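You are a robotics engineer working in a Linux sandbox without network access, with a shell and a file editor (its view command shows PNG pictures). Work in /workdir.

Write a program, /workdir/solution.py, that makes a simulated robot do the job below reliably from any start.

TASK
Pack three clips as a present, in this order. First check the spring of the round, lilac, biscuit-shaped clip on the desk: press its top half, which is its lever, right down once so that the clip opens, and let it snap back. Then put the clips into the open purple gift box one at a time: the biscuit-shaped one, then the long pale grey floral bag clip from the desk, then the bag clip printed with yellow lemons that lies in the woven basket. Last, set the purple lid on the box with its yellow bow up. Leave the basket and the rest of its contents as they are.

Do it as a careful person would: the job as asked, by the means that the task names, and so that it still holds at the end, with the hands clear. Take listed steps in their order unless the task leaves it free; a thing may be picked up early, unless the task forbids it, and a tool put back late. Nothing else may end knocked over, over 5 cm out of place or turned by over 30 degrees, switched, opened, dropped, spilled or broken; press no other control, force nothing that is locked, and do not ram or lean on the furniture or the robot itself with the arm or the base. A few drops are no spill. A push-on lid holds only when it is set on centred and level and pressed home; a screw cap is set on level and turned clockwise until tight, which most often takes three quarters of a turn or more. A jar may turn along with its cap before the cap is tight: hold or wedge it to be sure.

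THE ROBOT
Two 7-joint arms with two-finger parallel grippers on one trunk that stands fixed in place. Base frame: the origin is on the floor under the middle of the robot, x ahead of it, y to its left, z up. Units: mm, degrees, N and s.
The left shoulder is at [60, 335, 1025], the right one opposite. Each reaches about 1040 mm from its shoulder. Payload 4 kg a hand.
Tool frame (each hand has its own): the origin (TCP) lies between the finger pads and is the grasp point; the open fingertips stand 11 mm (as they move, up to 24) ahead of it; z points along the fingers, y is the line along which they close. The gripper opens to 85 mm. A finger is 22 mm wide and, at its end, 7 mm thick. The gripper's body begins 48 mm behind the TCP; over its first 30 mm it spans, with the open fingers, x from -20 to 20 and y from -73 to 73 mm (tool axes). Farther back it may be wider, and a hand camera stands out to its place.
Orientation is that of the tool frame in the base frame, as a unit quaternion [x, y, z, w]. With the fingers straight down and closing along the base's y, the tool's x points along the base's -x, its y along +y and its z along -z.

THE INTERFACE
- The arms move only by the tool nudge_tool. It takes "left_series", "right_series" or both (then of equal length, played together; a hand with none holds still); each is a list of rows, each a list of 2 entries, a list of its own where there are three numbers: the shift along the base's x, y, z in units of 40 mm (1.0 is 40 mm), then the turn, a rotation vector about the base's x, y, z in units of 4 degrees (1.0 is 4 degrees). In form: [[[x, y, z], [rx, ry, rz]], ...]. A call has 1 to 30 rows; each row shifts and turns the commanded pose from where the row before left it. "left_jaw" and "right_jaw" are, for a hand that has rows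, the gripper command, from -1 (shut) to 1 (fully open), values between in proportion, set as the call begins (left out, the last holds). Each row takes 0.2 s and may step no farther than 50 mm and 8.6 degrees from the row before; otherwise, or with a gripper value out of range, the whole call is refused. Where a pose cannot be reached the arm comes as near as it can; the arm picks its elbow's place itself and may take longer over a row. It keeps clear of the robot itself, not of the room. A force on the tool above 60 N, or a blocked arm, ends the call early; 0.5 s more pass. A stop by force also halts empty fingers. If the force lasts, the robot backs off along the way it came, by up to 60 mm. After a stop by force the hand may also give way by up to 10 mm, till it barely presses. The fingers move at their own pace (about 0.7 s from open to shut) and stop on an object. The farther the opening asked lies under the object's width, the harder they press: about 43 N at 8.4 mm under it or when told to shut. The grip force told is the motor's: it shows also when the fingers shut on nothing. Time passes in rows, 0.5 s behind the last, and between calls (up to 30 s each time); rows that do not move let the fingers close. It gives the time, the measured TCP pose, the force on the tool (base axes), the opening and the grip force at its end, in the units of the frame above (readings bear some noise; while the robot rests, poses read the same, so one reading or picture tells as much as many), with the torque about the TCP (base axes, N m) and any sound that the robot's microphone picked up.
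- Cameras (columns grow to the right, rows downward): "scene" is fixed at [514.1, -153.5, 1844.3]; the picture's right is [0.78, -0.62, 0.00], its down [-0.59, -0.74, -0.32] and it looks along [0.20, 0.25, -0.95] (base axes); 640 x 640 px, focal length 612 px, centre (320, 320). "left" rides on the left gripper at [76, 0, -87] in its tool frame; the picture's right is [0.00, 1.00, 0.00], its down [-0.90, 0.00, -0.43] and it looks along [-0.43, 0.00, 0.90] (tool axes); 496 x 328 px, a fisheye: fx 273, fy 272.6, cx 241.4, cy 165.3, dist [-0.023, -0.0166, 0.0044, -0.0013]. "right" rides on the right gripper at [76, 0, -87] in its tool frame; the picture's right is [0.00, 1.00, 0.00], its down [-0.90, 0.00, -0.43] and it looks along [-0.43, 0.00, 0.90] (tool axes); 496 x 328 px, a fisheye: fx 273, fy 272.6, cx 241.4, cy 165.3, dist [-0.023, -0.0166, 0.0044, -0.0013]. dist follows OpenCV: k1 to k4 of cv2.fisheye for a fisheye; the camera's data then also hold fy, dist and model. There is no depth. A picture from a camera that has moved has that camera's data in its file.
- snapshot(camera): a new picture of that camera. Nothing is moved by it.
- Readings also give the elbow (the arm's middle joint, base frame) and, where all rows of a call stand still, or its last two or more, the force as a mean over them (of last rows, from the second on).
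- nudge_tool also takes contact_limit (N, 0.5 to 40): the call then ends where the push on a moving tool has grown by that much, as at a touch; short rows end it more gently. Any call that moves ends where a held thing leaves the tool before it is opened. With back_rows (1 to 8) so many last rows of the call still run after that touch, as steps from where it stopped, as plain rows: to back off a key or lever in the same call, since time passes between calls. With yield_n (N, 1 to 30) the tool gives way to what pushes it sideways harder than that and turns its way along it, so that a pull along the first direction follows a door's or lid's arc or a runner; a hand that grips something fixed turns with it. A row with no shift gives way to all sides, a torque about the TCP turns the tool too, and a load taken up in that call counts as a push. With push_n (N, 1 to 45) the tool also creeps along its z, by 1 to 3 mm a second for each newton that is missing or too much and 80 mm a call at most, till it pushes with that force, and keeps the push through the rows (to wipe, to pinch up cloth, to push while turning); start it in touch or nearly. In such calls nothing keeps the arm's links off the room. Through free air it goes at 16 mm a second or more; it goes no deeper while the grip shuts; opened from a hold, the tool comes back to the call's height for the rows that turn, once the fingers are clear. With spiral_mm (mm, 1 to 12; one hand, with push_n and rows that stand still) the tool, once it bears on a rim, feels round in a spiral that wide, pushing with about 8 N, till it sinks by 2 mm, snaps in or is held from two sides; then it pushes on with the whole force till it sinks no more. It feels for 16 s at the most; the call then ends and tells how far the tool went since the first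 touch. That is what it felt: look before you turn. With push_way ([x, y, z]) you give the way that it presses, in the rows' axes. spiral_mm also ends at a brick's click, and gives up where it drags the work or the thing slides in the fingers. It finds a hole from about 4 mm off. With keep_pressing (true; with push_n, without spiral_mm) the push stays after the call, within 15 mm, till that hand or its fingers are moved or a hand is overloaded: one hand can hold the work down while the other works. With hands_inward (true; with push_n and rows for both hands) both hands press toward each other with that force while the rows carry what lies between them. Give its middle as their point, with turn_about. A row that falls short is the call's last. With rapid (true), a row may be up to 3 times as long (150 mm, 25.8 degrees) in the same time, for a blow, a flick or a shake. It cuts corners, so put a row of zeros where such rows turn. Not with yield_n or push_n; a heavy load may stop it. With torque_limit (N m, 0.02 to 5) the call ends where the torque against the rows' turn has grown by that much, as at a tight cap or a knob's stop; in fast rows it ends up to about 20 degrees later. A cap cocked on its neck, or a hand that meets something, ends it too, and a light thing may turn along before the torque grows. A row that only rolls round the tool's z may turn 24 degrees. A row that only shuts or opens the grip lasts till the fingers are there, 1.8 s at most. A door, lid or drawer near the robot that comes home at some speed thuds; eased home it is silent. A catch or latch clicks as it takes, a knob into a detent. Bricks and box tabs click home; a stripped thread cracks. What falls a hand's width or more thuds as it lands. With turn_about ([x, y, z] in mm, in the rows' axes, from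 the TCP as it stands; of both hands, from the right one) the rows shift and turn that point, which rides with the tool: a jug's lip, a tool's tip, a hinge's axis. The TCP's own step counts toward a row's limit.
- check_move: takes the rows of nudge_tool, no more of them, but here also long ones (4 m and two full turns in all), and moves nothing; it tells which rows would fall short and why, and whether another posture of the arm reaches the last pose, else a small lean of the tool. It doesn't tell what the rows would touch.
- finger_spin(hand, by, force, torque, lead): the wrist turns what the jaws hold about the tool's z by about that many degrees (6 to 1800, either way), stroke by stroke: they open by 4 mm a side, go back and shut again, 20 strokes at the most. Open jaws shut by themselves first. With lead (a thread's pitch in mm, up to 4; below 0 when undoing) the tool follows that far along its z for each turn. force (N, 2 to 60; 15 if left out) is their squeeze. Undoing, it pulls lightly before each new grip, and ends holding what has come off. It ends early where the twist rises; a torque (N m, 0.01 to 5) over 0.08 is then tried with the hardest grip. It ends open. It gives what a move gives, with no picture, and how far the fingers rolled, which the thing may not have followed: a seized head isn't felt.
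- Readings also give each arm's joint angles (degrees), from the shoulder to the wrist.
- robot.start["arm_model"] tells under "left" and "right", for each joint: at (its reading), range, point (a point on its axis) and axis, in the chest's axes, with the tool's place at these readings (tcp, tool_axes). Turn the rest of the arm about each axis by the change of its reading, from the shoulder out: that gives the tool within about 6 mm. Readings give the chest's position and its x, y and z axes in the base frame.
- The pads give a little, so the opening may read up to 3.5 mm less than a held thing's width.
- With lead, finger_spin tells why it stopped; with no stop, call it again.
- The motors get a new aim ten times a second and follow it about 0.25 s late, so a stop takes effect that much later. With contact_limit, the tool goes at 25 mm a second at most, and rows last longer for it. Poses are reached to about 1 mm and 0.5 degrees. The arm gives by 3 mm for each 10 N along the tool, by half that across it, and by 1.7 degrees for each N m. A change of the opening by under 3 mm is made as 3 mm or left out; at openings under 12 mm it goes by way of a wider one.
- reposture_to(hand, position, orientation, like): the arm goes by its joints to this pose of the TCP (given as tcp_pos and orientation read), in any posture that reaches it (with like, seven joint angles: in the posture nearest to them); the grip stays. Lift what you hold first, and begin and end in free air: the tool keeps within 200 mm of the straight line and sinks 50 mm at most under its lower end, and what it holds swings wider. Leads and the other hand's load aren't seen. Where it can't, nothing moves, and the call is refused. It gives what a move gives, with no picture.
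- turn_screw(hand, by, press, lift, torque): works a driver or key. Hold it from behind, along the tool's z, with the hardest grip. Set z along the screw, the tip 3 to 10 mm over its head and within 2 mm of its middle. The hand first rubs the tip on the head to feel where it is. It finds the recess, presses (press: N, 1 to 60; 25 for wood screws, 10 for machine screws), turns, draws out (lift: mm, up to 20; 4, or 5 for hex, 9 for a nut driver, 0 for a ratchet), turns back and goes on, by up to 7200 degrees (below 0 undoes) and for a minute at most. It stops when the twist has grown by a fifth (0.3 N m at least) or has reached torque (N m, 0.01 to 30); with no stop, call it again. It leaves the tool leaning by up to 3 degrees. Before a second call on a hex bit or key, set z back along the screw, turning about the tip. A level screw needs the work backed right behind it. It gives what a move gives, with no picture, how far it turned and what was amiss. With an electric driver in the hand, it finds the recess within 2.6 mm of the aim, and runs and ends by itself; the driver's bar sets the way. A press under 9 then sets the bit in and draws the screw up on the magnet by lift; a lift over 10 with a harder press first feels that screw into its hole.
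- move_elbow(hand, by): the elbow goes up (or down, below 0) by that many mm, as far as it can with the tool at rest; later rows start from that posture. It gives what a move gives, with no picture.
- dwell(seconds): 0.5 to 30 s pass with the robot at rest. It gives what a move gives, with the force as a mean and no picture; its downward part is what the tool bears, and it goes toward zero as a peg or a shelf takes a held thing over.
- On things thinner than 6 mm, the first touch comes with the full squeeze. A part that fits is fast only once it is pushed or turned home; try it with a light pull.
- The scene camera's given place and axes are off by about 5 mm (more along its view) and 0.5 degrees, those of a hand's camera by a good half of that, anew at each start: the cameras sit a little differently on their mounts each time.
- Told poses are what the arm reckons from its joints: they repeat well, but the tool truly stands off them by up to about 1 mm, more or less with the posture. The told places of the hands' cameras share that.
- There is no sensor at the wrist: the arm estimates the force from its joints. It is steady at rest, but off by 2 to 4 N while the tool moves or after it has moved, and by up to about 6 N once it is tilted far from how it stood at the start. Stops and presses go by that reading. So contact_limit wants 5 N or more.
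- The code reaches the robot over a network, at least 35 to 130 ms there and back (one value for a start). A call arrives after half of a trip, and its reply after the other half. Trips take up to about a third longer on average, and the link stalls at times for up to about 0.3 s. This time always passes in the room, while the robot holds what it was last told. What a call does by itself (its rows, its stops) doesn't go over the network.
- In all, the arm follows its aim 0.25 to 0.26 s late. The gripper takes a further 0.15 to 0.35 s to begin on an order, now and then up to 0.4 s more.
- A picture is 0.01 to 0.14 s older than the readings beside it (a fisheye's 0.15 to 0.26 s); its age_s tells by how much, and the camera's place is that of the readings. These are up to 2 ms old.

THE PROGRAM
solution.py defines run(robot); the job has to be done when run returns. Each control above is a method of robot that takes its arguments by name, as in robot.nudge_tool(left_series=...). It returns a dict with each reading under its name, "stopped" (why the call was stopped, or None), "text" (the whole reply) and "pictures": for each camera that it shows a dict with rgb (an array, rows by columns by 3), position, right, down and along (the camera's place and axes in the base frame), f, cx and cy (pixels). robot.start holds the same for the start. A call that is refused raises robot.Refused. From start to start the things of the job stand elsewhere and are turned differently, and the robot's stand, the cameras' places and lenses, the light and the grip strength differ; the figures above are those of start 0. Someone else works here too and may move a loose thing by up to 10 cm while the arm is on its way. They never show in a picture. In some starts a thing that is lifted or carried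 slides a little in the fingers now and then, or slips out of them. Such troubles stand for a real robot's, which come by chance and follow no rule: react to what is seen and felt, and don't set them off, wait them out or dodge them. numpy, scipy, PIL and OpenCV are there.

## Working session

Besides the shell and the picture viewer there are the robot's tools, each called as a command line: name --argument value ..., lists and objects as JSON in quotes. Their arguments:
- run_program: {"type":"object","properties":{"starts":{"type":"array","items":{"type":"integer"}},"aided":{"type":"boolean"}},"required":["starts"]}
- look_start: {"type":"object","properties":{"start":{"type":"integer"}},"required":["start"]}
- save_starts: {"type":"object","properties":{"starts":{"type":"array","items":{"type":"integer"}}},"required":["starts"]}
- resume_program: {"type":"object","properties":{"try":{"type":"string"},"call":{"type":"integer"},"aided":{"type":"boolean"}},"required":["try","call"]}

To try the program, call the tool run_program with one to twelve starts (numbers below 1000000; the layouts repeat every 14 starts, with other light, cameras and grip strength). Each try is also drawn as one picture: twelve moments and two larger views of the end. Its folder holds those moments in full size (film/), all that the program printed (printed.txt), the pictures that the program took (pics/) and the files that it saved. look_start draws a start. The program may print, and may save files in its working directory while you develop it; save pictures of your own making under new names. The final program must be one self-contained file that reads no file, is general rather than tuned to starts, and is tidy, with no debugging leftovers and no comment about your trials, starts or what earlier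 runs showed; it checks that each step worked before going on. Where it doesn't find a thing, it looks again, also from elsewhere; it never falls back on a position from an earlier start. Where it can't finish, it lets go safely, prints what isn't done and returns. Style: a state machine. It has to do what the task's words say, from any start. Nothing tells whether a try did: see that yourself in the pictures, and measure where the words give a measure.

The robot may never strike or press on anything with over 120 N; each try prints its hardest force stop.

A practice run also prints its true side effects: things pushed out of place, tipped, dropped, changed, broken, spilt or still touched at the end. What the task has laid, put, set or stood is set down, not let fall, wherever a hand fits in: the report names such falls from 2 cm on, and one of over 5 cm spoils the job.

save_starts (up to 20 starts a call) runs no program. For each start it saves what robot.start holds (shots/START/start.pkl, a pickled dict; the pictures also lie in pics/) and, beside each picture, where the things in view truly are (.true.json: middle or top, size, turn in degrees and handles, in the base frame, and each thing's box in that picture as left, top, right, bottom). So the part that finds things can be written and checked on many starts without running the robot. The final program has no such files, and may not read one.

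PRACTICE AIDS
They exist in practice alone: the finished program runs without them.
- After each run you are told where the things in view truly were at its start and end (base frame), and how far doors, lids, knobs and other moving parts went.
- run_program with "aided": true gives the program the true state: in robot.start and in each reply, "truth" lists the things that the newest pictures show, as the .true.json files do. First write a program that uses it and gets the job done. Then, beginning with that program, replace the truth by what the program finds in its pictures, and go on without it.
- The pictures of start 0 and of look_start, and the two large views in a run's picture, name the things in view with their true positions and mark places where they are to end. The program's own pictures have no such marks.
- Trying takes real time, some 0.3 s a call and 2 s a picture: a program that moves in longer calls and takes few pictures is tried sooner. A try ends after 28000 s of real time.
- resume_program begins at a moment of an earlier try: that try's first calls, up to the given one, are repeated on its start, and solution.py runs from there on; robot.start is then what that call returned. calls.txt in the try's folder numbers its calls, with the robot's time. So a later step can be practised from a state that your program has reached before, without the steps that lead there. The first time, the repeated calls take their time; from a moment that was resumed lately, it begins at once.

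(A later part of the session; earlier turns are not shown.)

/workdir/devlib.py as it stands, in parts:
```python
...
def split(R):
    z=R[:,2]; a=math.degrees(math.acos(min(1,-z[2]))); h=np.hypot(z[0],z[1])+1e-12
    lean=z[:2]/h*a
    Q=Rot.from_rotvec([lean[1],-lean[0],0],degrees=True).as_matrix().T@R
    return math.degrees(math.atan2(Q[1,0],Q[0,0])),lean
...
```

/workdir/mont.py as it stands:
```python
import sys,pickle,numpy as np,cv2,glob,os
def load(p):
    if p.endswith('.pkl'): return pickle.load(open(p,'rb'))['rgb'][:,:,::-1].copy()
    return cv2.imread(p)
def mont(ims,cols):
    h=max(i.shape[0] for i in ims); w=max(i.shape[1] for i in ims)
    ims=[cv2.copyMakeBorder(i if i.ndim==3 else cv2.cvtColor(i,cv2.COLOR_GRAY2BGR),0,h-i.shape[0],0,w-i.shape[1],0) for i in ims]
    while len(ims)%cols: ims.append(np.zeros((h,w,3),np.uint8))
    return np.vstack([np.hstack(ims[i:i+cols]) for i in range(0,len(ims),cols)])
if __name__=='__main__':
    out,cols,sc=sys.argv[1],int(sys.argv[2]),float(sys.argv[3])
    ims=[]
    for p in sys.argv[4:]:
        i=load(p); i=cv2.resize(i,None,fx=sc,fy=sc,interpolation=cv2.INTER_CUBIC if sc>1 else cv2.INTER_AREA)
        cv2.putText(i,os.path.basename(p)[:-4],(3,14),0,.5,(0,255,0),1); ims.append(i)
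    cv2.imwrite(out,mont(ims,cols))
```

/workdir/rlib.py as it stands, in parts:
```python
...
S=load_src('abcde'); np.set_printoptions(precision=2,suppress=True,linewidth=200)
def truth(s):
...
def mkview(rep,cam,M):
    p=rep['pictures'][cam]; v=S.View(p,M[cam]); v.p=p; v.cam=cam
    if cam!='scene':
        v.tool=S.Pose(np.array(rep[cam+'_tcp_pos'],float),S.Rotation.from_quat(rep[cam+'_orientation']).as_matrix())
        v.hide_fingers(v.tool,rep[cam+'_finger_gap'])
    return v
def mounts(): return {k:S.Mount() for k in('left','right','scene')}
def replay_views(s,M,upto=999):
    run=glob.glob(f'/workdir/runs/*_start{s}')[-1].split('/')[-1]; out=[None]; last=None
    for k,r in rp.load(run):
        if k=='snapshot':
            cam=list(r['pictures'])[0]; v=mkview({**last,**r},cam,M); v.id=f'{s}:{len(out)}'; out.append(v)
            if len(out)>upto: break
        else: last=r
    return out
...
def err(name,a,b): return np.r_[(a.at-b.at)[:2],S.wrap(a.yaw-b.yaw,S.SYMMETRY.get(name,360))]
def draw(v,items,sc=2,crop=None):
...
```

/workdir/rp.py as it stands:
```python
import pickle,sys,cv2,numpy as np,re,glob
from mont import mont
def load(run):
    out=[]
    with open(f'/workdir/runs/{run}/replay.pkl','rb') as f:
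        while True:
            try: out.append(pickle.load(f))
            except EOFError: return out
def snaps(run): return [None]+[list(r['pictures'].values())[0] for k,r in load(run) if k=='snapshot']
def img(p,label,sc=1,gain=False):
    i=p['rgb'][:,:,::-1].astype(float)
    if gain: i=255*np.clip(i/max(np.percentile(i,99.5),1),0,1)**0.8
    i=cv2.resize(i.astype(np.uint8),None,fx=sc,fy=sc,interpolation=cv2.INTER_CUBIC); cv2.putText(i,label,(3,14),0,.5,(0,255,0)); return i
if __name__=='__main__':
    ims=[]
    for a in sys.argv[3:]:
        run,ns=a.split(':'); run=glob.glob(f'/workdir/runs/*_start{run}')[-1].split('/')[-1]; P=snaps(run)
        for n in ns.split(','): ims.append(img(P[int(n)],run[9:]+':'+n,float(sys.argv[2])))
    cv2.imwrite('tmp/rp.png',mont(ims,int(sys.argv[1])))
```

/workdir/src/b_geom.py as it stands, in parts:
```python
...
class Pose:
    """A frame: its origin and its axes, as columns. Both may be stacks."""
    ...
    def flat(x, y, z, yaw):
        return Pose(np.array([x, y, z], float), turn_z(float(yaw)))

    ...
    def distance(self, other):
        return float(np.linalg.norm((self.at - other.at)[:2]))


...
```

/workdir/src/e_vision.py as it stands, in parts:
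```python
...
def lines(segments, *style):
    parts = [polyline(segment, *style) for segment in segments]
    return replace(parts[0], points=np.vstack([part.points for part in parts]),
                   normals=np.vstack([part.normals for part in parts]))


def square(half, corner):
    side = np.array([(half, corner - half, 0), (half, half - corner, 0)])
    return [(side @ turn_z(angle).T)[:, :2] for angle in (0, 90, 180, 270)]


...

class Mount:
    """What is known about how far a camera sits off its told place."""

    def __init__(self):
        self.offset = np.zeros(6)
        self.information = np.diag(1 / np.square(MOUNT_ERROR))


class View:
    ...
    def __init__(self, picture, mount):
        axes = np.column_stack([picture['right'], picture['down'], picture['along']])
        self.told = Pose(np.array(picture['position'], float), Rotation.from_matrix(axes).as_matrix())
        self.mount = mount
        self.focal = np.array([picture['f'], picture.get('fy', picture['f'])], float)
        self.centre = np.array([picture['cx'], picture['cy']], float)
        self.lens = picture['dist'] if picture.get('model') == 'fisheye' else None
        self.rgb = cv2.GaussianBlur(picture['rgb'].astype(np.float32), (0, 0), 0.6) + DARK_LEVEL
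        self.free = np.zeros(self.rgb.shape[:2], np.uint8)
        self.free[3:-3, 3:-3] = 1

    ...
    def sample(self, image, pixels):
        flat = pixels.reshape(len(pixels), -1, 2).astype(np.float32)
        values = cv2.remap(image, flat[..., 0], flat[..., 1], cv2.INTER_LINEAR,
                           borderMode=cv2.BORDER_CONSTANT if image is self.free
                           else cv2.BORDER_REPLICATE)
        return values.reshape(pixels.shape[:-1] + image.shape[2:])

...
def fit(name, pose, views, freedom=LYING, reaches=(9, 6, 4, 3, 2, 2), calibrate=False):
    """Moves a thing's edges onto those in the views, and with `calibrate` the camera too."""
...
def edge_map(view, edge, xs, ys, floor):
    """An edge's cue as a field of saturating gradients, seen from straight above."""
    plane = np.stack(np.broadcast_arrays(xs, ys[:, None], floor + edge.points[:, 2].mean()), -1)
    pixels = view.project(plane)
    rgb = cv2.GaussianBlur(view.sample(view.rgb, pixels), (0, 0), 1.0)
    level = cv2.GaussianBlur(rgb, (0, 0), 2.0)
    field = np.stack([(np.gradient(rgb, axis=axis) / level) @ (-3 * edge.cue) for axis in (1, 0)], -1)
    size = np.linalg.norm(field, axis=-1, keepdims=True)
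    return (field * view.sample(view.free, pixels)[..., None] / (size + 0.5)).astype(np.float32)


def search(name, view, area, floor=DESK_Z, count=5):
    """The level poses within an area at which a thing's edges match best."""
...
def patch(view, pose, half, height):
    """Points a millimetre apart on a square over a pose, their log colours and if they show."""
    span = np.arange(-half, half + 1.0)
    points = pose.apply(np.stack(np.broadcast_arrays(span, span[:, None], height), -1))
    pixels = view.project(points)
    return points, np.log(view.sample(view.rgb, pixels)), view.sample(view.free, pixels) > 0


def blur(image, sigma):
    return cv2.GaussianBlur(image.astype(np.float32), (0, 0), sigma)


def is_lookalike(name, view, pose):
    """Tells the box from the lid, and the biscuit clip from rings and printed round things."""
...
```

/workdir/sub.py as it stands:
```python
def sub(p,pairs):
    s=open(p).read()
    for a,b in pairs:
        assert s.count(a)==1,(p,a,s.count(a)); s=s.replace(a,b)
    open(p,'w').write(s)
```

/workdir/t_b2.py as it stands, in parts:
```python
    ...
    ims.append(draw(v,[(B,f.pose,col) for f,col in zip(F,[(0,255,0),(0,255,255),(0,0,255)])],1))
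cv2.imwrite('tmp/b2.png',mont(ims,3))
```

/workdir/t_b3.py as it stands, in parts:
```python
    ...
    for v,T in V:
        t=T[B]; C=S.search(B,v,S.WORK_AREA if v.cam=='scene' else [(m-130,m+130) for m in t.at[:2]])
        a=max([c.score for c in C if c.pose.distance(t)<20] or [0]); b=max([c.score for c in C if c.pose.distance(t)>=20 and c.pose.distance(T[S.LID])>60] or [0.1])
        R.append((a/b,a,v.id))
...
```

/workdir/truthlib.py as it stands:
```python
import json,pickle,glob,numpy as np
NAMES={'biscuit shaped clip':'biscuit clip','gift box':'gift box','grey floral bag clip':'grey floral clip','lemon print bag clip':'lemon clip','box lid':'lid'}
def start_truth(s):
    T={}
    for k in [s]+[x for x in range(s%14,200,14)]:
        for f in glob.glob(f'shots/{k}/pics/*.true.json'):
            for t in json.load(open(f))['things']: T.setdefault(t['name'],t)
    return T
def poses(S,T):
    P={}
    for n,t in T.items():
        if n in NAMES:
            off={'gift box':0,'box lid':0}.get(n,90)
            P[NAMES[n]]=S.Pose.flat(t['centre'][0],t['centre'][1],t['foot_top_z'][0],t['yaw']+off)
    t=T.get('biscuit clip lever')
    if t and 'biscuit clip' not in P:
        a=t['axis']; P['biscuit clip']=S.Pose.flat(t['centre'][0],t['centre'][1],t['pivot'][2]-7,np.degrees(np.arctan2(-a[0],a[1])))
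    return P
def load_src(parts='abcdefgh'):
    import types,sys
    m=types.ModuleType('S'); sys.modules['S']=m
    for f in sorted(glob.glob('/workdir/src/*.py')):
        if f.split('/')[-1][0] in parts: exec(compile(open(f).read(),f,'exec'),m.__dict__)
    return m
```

View /workdir/tmp/rp.png

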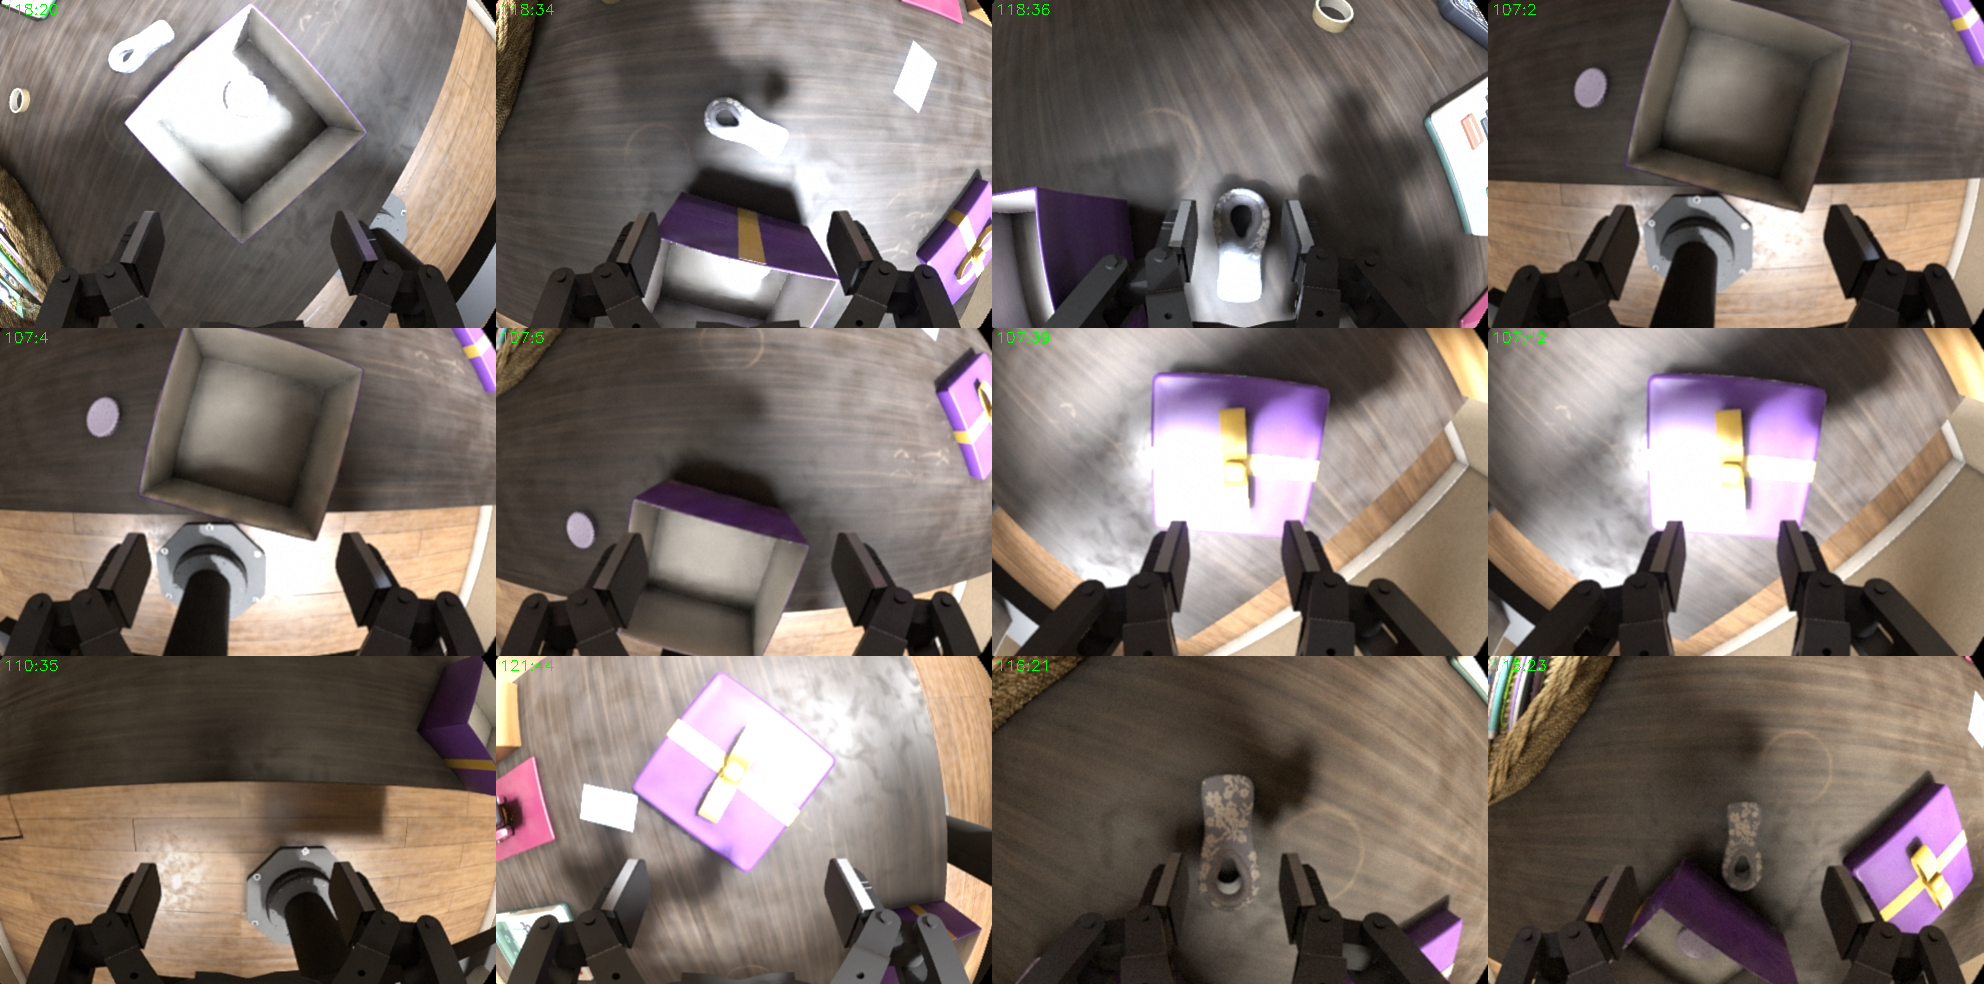

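```bash
cd /workdir && cat > llib.py <<'E'
from rlib import *
import rlib,re
def labelled(pat,names=None,states=None):
    """yields (view,name,state,pose,logged score,seen,d) from logs, with calibrated mounts"""
    for run in sorted(sum((glob.glob(f'runs/{p}_*') for p in pat.split(',')),[])):
        try: L=open(run+'/log.txt').read().split('\n')
        except OSError: continue
        if not any(l.startswith('Done') for l in L): continue
        M=mounts(); V=[None]; last=None; s=run.split('start')[1]
        for k,r in rp.load(run.split('/')[-1]):
            if k=='snapshot': V.append(({**last,**r},list(r['pictures'])[0]))
            else: last=r
        def view(n):
            v=mkview(*V[n],M); v.id=f'{s}:{n}'; return v
        st='';n=0;recent=[]
        for i,l in enumerate(L):
            m=re.match(r'([A-Z_]+) \[',l)
            if m: st=m[1]
            m=re.match(r'\s+snap (\d+) (\w+)',l)
            if m: n=int(m[1]); recent.append((n,m[2]))
            m=re.match(r'\s+(find|fit \w+) ([a-z ]+) \((\S+) (\S+) (\S+) y(\S+) t(\S+)\) d([\d.]+) ([\d.]+)/([\d.]+)',l)
            if not m: continue
            pose=S.Pose.flat(*map(float,m.group(3,4,5,6)))
            if m[1]=='fit calibrate':
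                if L[i-1].startswith('      fit calibrate'): continue
                ns=[a for a,c in recent[-3:] if c==recent[-1][1]]
                S.fit(S.BOX,pose,[view(a) for a in ns],reaches=(12,9,6,4,3,2,2,2),calibrate=True); continue
            if m[1]!='find' or (names and m[2] not in names) or (states and st not in states): continue
            if m[2]=='lid' and L[i+1].startswith('      find lid'): continue
            yield view(n),m[2],st,pose,float(m[9]),float(m[10]),float(m[8])
E
cat > t_b5.py <<'E'
from rlib import *
M=mounts(); v=replay_views(107,M,2)[2]; t=truth(107)[S.BOX]; g=S.Pose.flat(537.6,-121.4,760,74.6)
C=S.search(S.BOX,v,[(m-130,m+130) for m in g.at[:2]],760,3); ims=[]
for p in [g]+[c.pose for c in C]+[t]:
    f=S.fit(S.BOX,p,[v],reaches=(10,7,5,4,3,2,2)); print(err(S.BOX,p,t),err(S.BOX,f.pose,t),'%.2f'%f.score); ims.append(draw(v,[(S.BOX,p,(0,0,255)),(S.BOX,f.pose,(0,255,0))],2)[:480,200:800])
print([c.score for c in C]); cv2.imwrite('tmp/b2.png',mont(ims,3))
E
python t_b5.py
```

```text
[-8.4  6.6  0.6] [-7.83  2.2   0.46] 0.38
[-120.9    41.6     1.79] [-121.15   40.44    0.85] 0.21
[-20.9    9.1   -2.95] [-20.84   5.79   0.5 ] 0.35
[-118.4   119.1    11.26] [-120.96  126.23   15.85] 0.20
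[0. 0. 0.] [ 2.59 -0.8   0.44] 0.70
[0.1944085955619812, 0.176234632730484, 0.1685144007205963]
```

```bash
cd /workdir && python - <<'E'
from sub import sub
sub('src/e_vision.py',[("""    rgb = cv2.GaussianBlur(view.sample(view.rgb, pixels), (0, 0), 1.0)
    level = cv2.GaussianBlur(rgb, (0, 0), 2.0)
""","""    pixels_per_cell = np.median(np.linalg.norm(np.diff(pixels, axis=0), axis=-1))
    rgb = blur(view.sample(blur(view.rgb, 0.4 * pixels_per_cell), pixels), 0.9)
    level = blur(rgb, 2.0)
"""),
("""def blur(image, sigma):
    return cv2.GaussianBlur(image.astype(np.float32), (0, 0), sigma)


""",""),
("class Mount:","""def blur(image, sigma):
    return cv2.GaussianBlur(image.astype(np.float32), (0, 0), sigma)


class Mount:"""),
("cv2.GaussianBlur(picture['rgb'].astype(np.float32), (0, 0), 0.6)","blur(picture['rgb'], 0.6)"),
])
s=open('t_b3.py').read()
import re
s=re.sub(r"for cell,hw,g,l in \[.*\]:","for cell,hw,g,l in [(2.5,3,25,1.25),(2.5,3,25,0),(3.5,4.5,40,0),(3.5,4.5,40,1),(4,5,60,0),(4,5,60,1),(5,6,80,0),(5,6,80,1)]:",s).replace('65.3','64.6').replace("distance(t)<20","distance(t)<(30 if v.cam=='scene' else 11)").replace("distance(t)>=20","distance(t)>=(30 if v.cam=='scene' else 11)").replace("for m in t.at[:2]]","for m in t.at[:2]+[1.3,.7]]")
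open('t_b3.py','w').write(s)
E
(python t_b3.py scene > tmp/o1 &  python t_b3.py hand > tmp/o2; wait); cat tmp/o1 tmp/o2
```

```text
2.5 3 25 1.25 0.45s med 1.76 9:scene 0.95(0.28) 8:scene 0.95(0.25) 22:scene 1.02(0.29) 1:scene 1.09(0.29) 107:1 1.21(0.32) 19:scene 1.24(0.41)
2.5 3 25 0 0.46s med 1.79 8:scene 0.96(0.25) 9:scene 0.98(0.28) 1:scene 1.06(0.30) 22:scene 1.10(0.30) 107:1 1.14(0.31) 19:scene 1.22(0.41)
3.5 4.5 40 0 0.22s med 1.65 22:scene 0.93(0.36) 8:scene 0.95(0.34) 9:scene 0.99(0.37) 107:1 1.03(0.38) 1:scene 1.07(0.41) 1004:scene 1.20(0.46)
3.5 4.5 40 1 0.22s med 1.74 22:scene 0.92(0.35) 8:scene 0.95(0.33) 9:scene 0.99(0.36) 107:1 1.10(0.38) 1:scene 1.13(0.41) 1003:scene 1.29(0.51)
4 5 60 0 0.17s med 1.73 1:scene 0.98(0.39) 8:scene 0.99(0.37) 22:scene 1.01(0.39) 9:scene 1.04(0.39) 107:1 1.09(0.42) 109:1 1.29(0.53)
4 5 60 1 0.18s med 1.81 8:scene 0.97(0.35) 1:scene 1.03(0.39) 22:scene 1.03(0.38) 9:scene 1.07(0.38) 107:1 1.18(0.42) 1016:scene 1.34(0.52)
5 6 80 0 0.12s med 1.80 22:scene 0.95(0.38) 8:scene 1.03(0.39) 1:scene 1.20(0.47) 9:scene 1.21(0.45) 107:1 1.28(0.46) 1002:scene 1.35(0.50)
5 6 80 1 0.11s med 1.84 22:scene 0.93(0.37) 8:scene 1.02(0.38) 1:scene 1.20(0.46) 9:scene 1.26(0.44) 107:1 1.30(0.46) 1002:scene 1.39(0.49)
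2.5 3 25 1.25 0.12s med 2.34 101:7 0.00(0.00) 107:2 0.00(0.00) 107:4 0.00(0.00) 107:7 0.00(0.00) 107:8 0.00(0.00) 101:8 0.77(0.18)
2.5 3 25 0 0.12s med 2.38 107:8 0.92(0.17) 107:4 0.96(0.20) 104:7 1.02(0.21) 101:8 1.03(0.25) 101:7 1.07(0.20) 107:2 1.18(0.22)
3.5 4.5 40 0 0.06s med 2.33 107:8 0.00(0.00) 101:7 1.17(0.30) 107:4 1.20(0.25) 107:2 1.21(0.26) 113:2 1.37(0.45) 101:8 1.39(0.33)
3.5 4.5 40 1 0.06s med 2.27 107:2 0.00(0.00) 107:4 0.00(0.00) 107:8 0.00(0.00) 101:7 1.11(0.28) 107:7 1.28(0.24) 107:6 1.34(0.29)
4 5 60 0 0.05s med 2.15 107:2 0.00(0.00) 107:4 0.00(0.00) 113:2 1.08(0.38) 107:8 1.16(0.25) 113:3 1.21(0.36) 111:4 1.22(0.39)
4 5 60 1 0.05s med 2.14 107:2 0.00(0.00) 107:4 0.00(0.00) 113:2 1.10(0.36) 107:8 1.13(0.23) 113:3 1.20(0.34) 101:8 1.25(0.35)
5 6 80 0 0.03s med 1.98 107:2 0.00(0.00) 107:4 0.00(0.00) 107:8 1.14(0.23) 101:8 1.17(0.33) 107:7 1.21(0.26) 113:2 1.23(0.42)
5 6 80 1 0.03s med 2.01 107:2 0.00(0.00) 107:4 0.00(0.00) 107:7 0.00(0.00) 107:8 0.00(0.00) 101:8 1.15(0.31) 115:4 1.25(0.30)
```

```bash
cd /workdir && cat > t_b6.py <<'E'
from rlib import *
ims=[]
for s,n in((107,2),(107,8),(101,8)):
    v=replay_views(s,mounts(),n)[n]; t=truth(s)[S.BOX]
    P,c,sh=S.patch(v,S.Pose.flat(*t.at,0),130,96.5); p=c@S.PURPLE
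    ims.append(cv2.cvtColor(cv2.resize(np.clip(128+(p-np.median(p))*900,0,255).astype(np.uint8),None,fx=2,fy=2),cv2.COLOR_GRAY2BGR))
    xs,ys=(np.arange(m-130,m+130,3.5) for m in t.at[:2]); e=S.lines(S.square(60,4),4,-40*S.PURPLE,96.5)
    f=S.edge_map(v,e,xs,ys,760); ims.append(cv2.resize(np.clip(128+np.dstack([f,0*f[...,0]])*127,0,255).astype(np.uint8),(522,522),interpolation=cv2.INTER_NEAREST))
cv2.imwrite('tmp/b2.png',mont(ims[::2]+ims[1::2],3))
E
python t_b6.py
```

```text
(no output)
```

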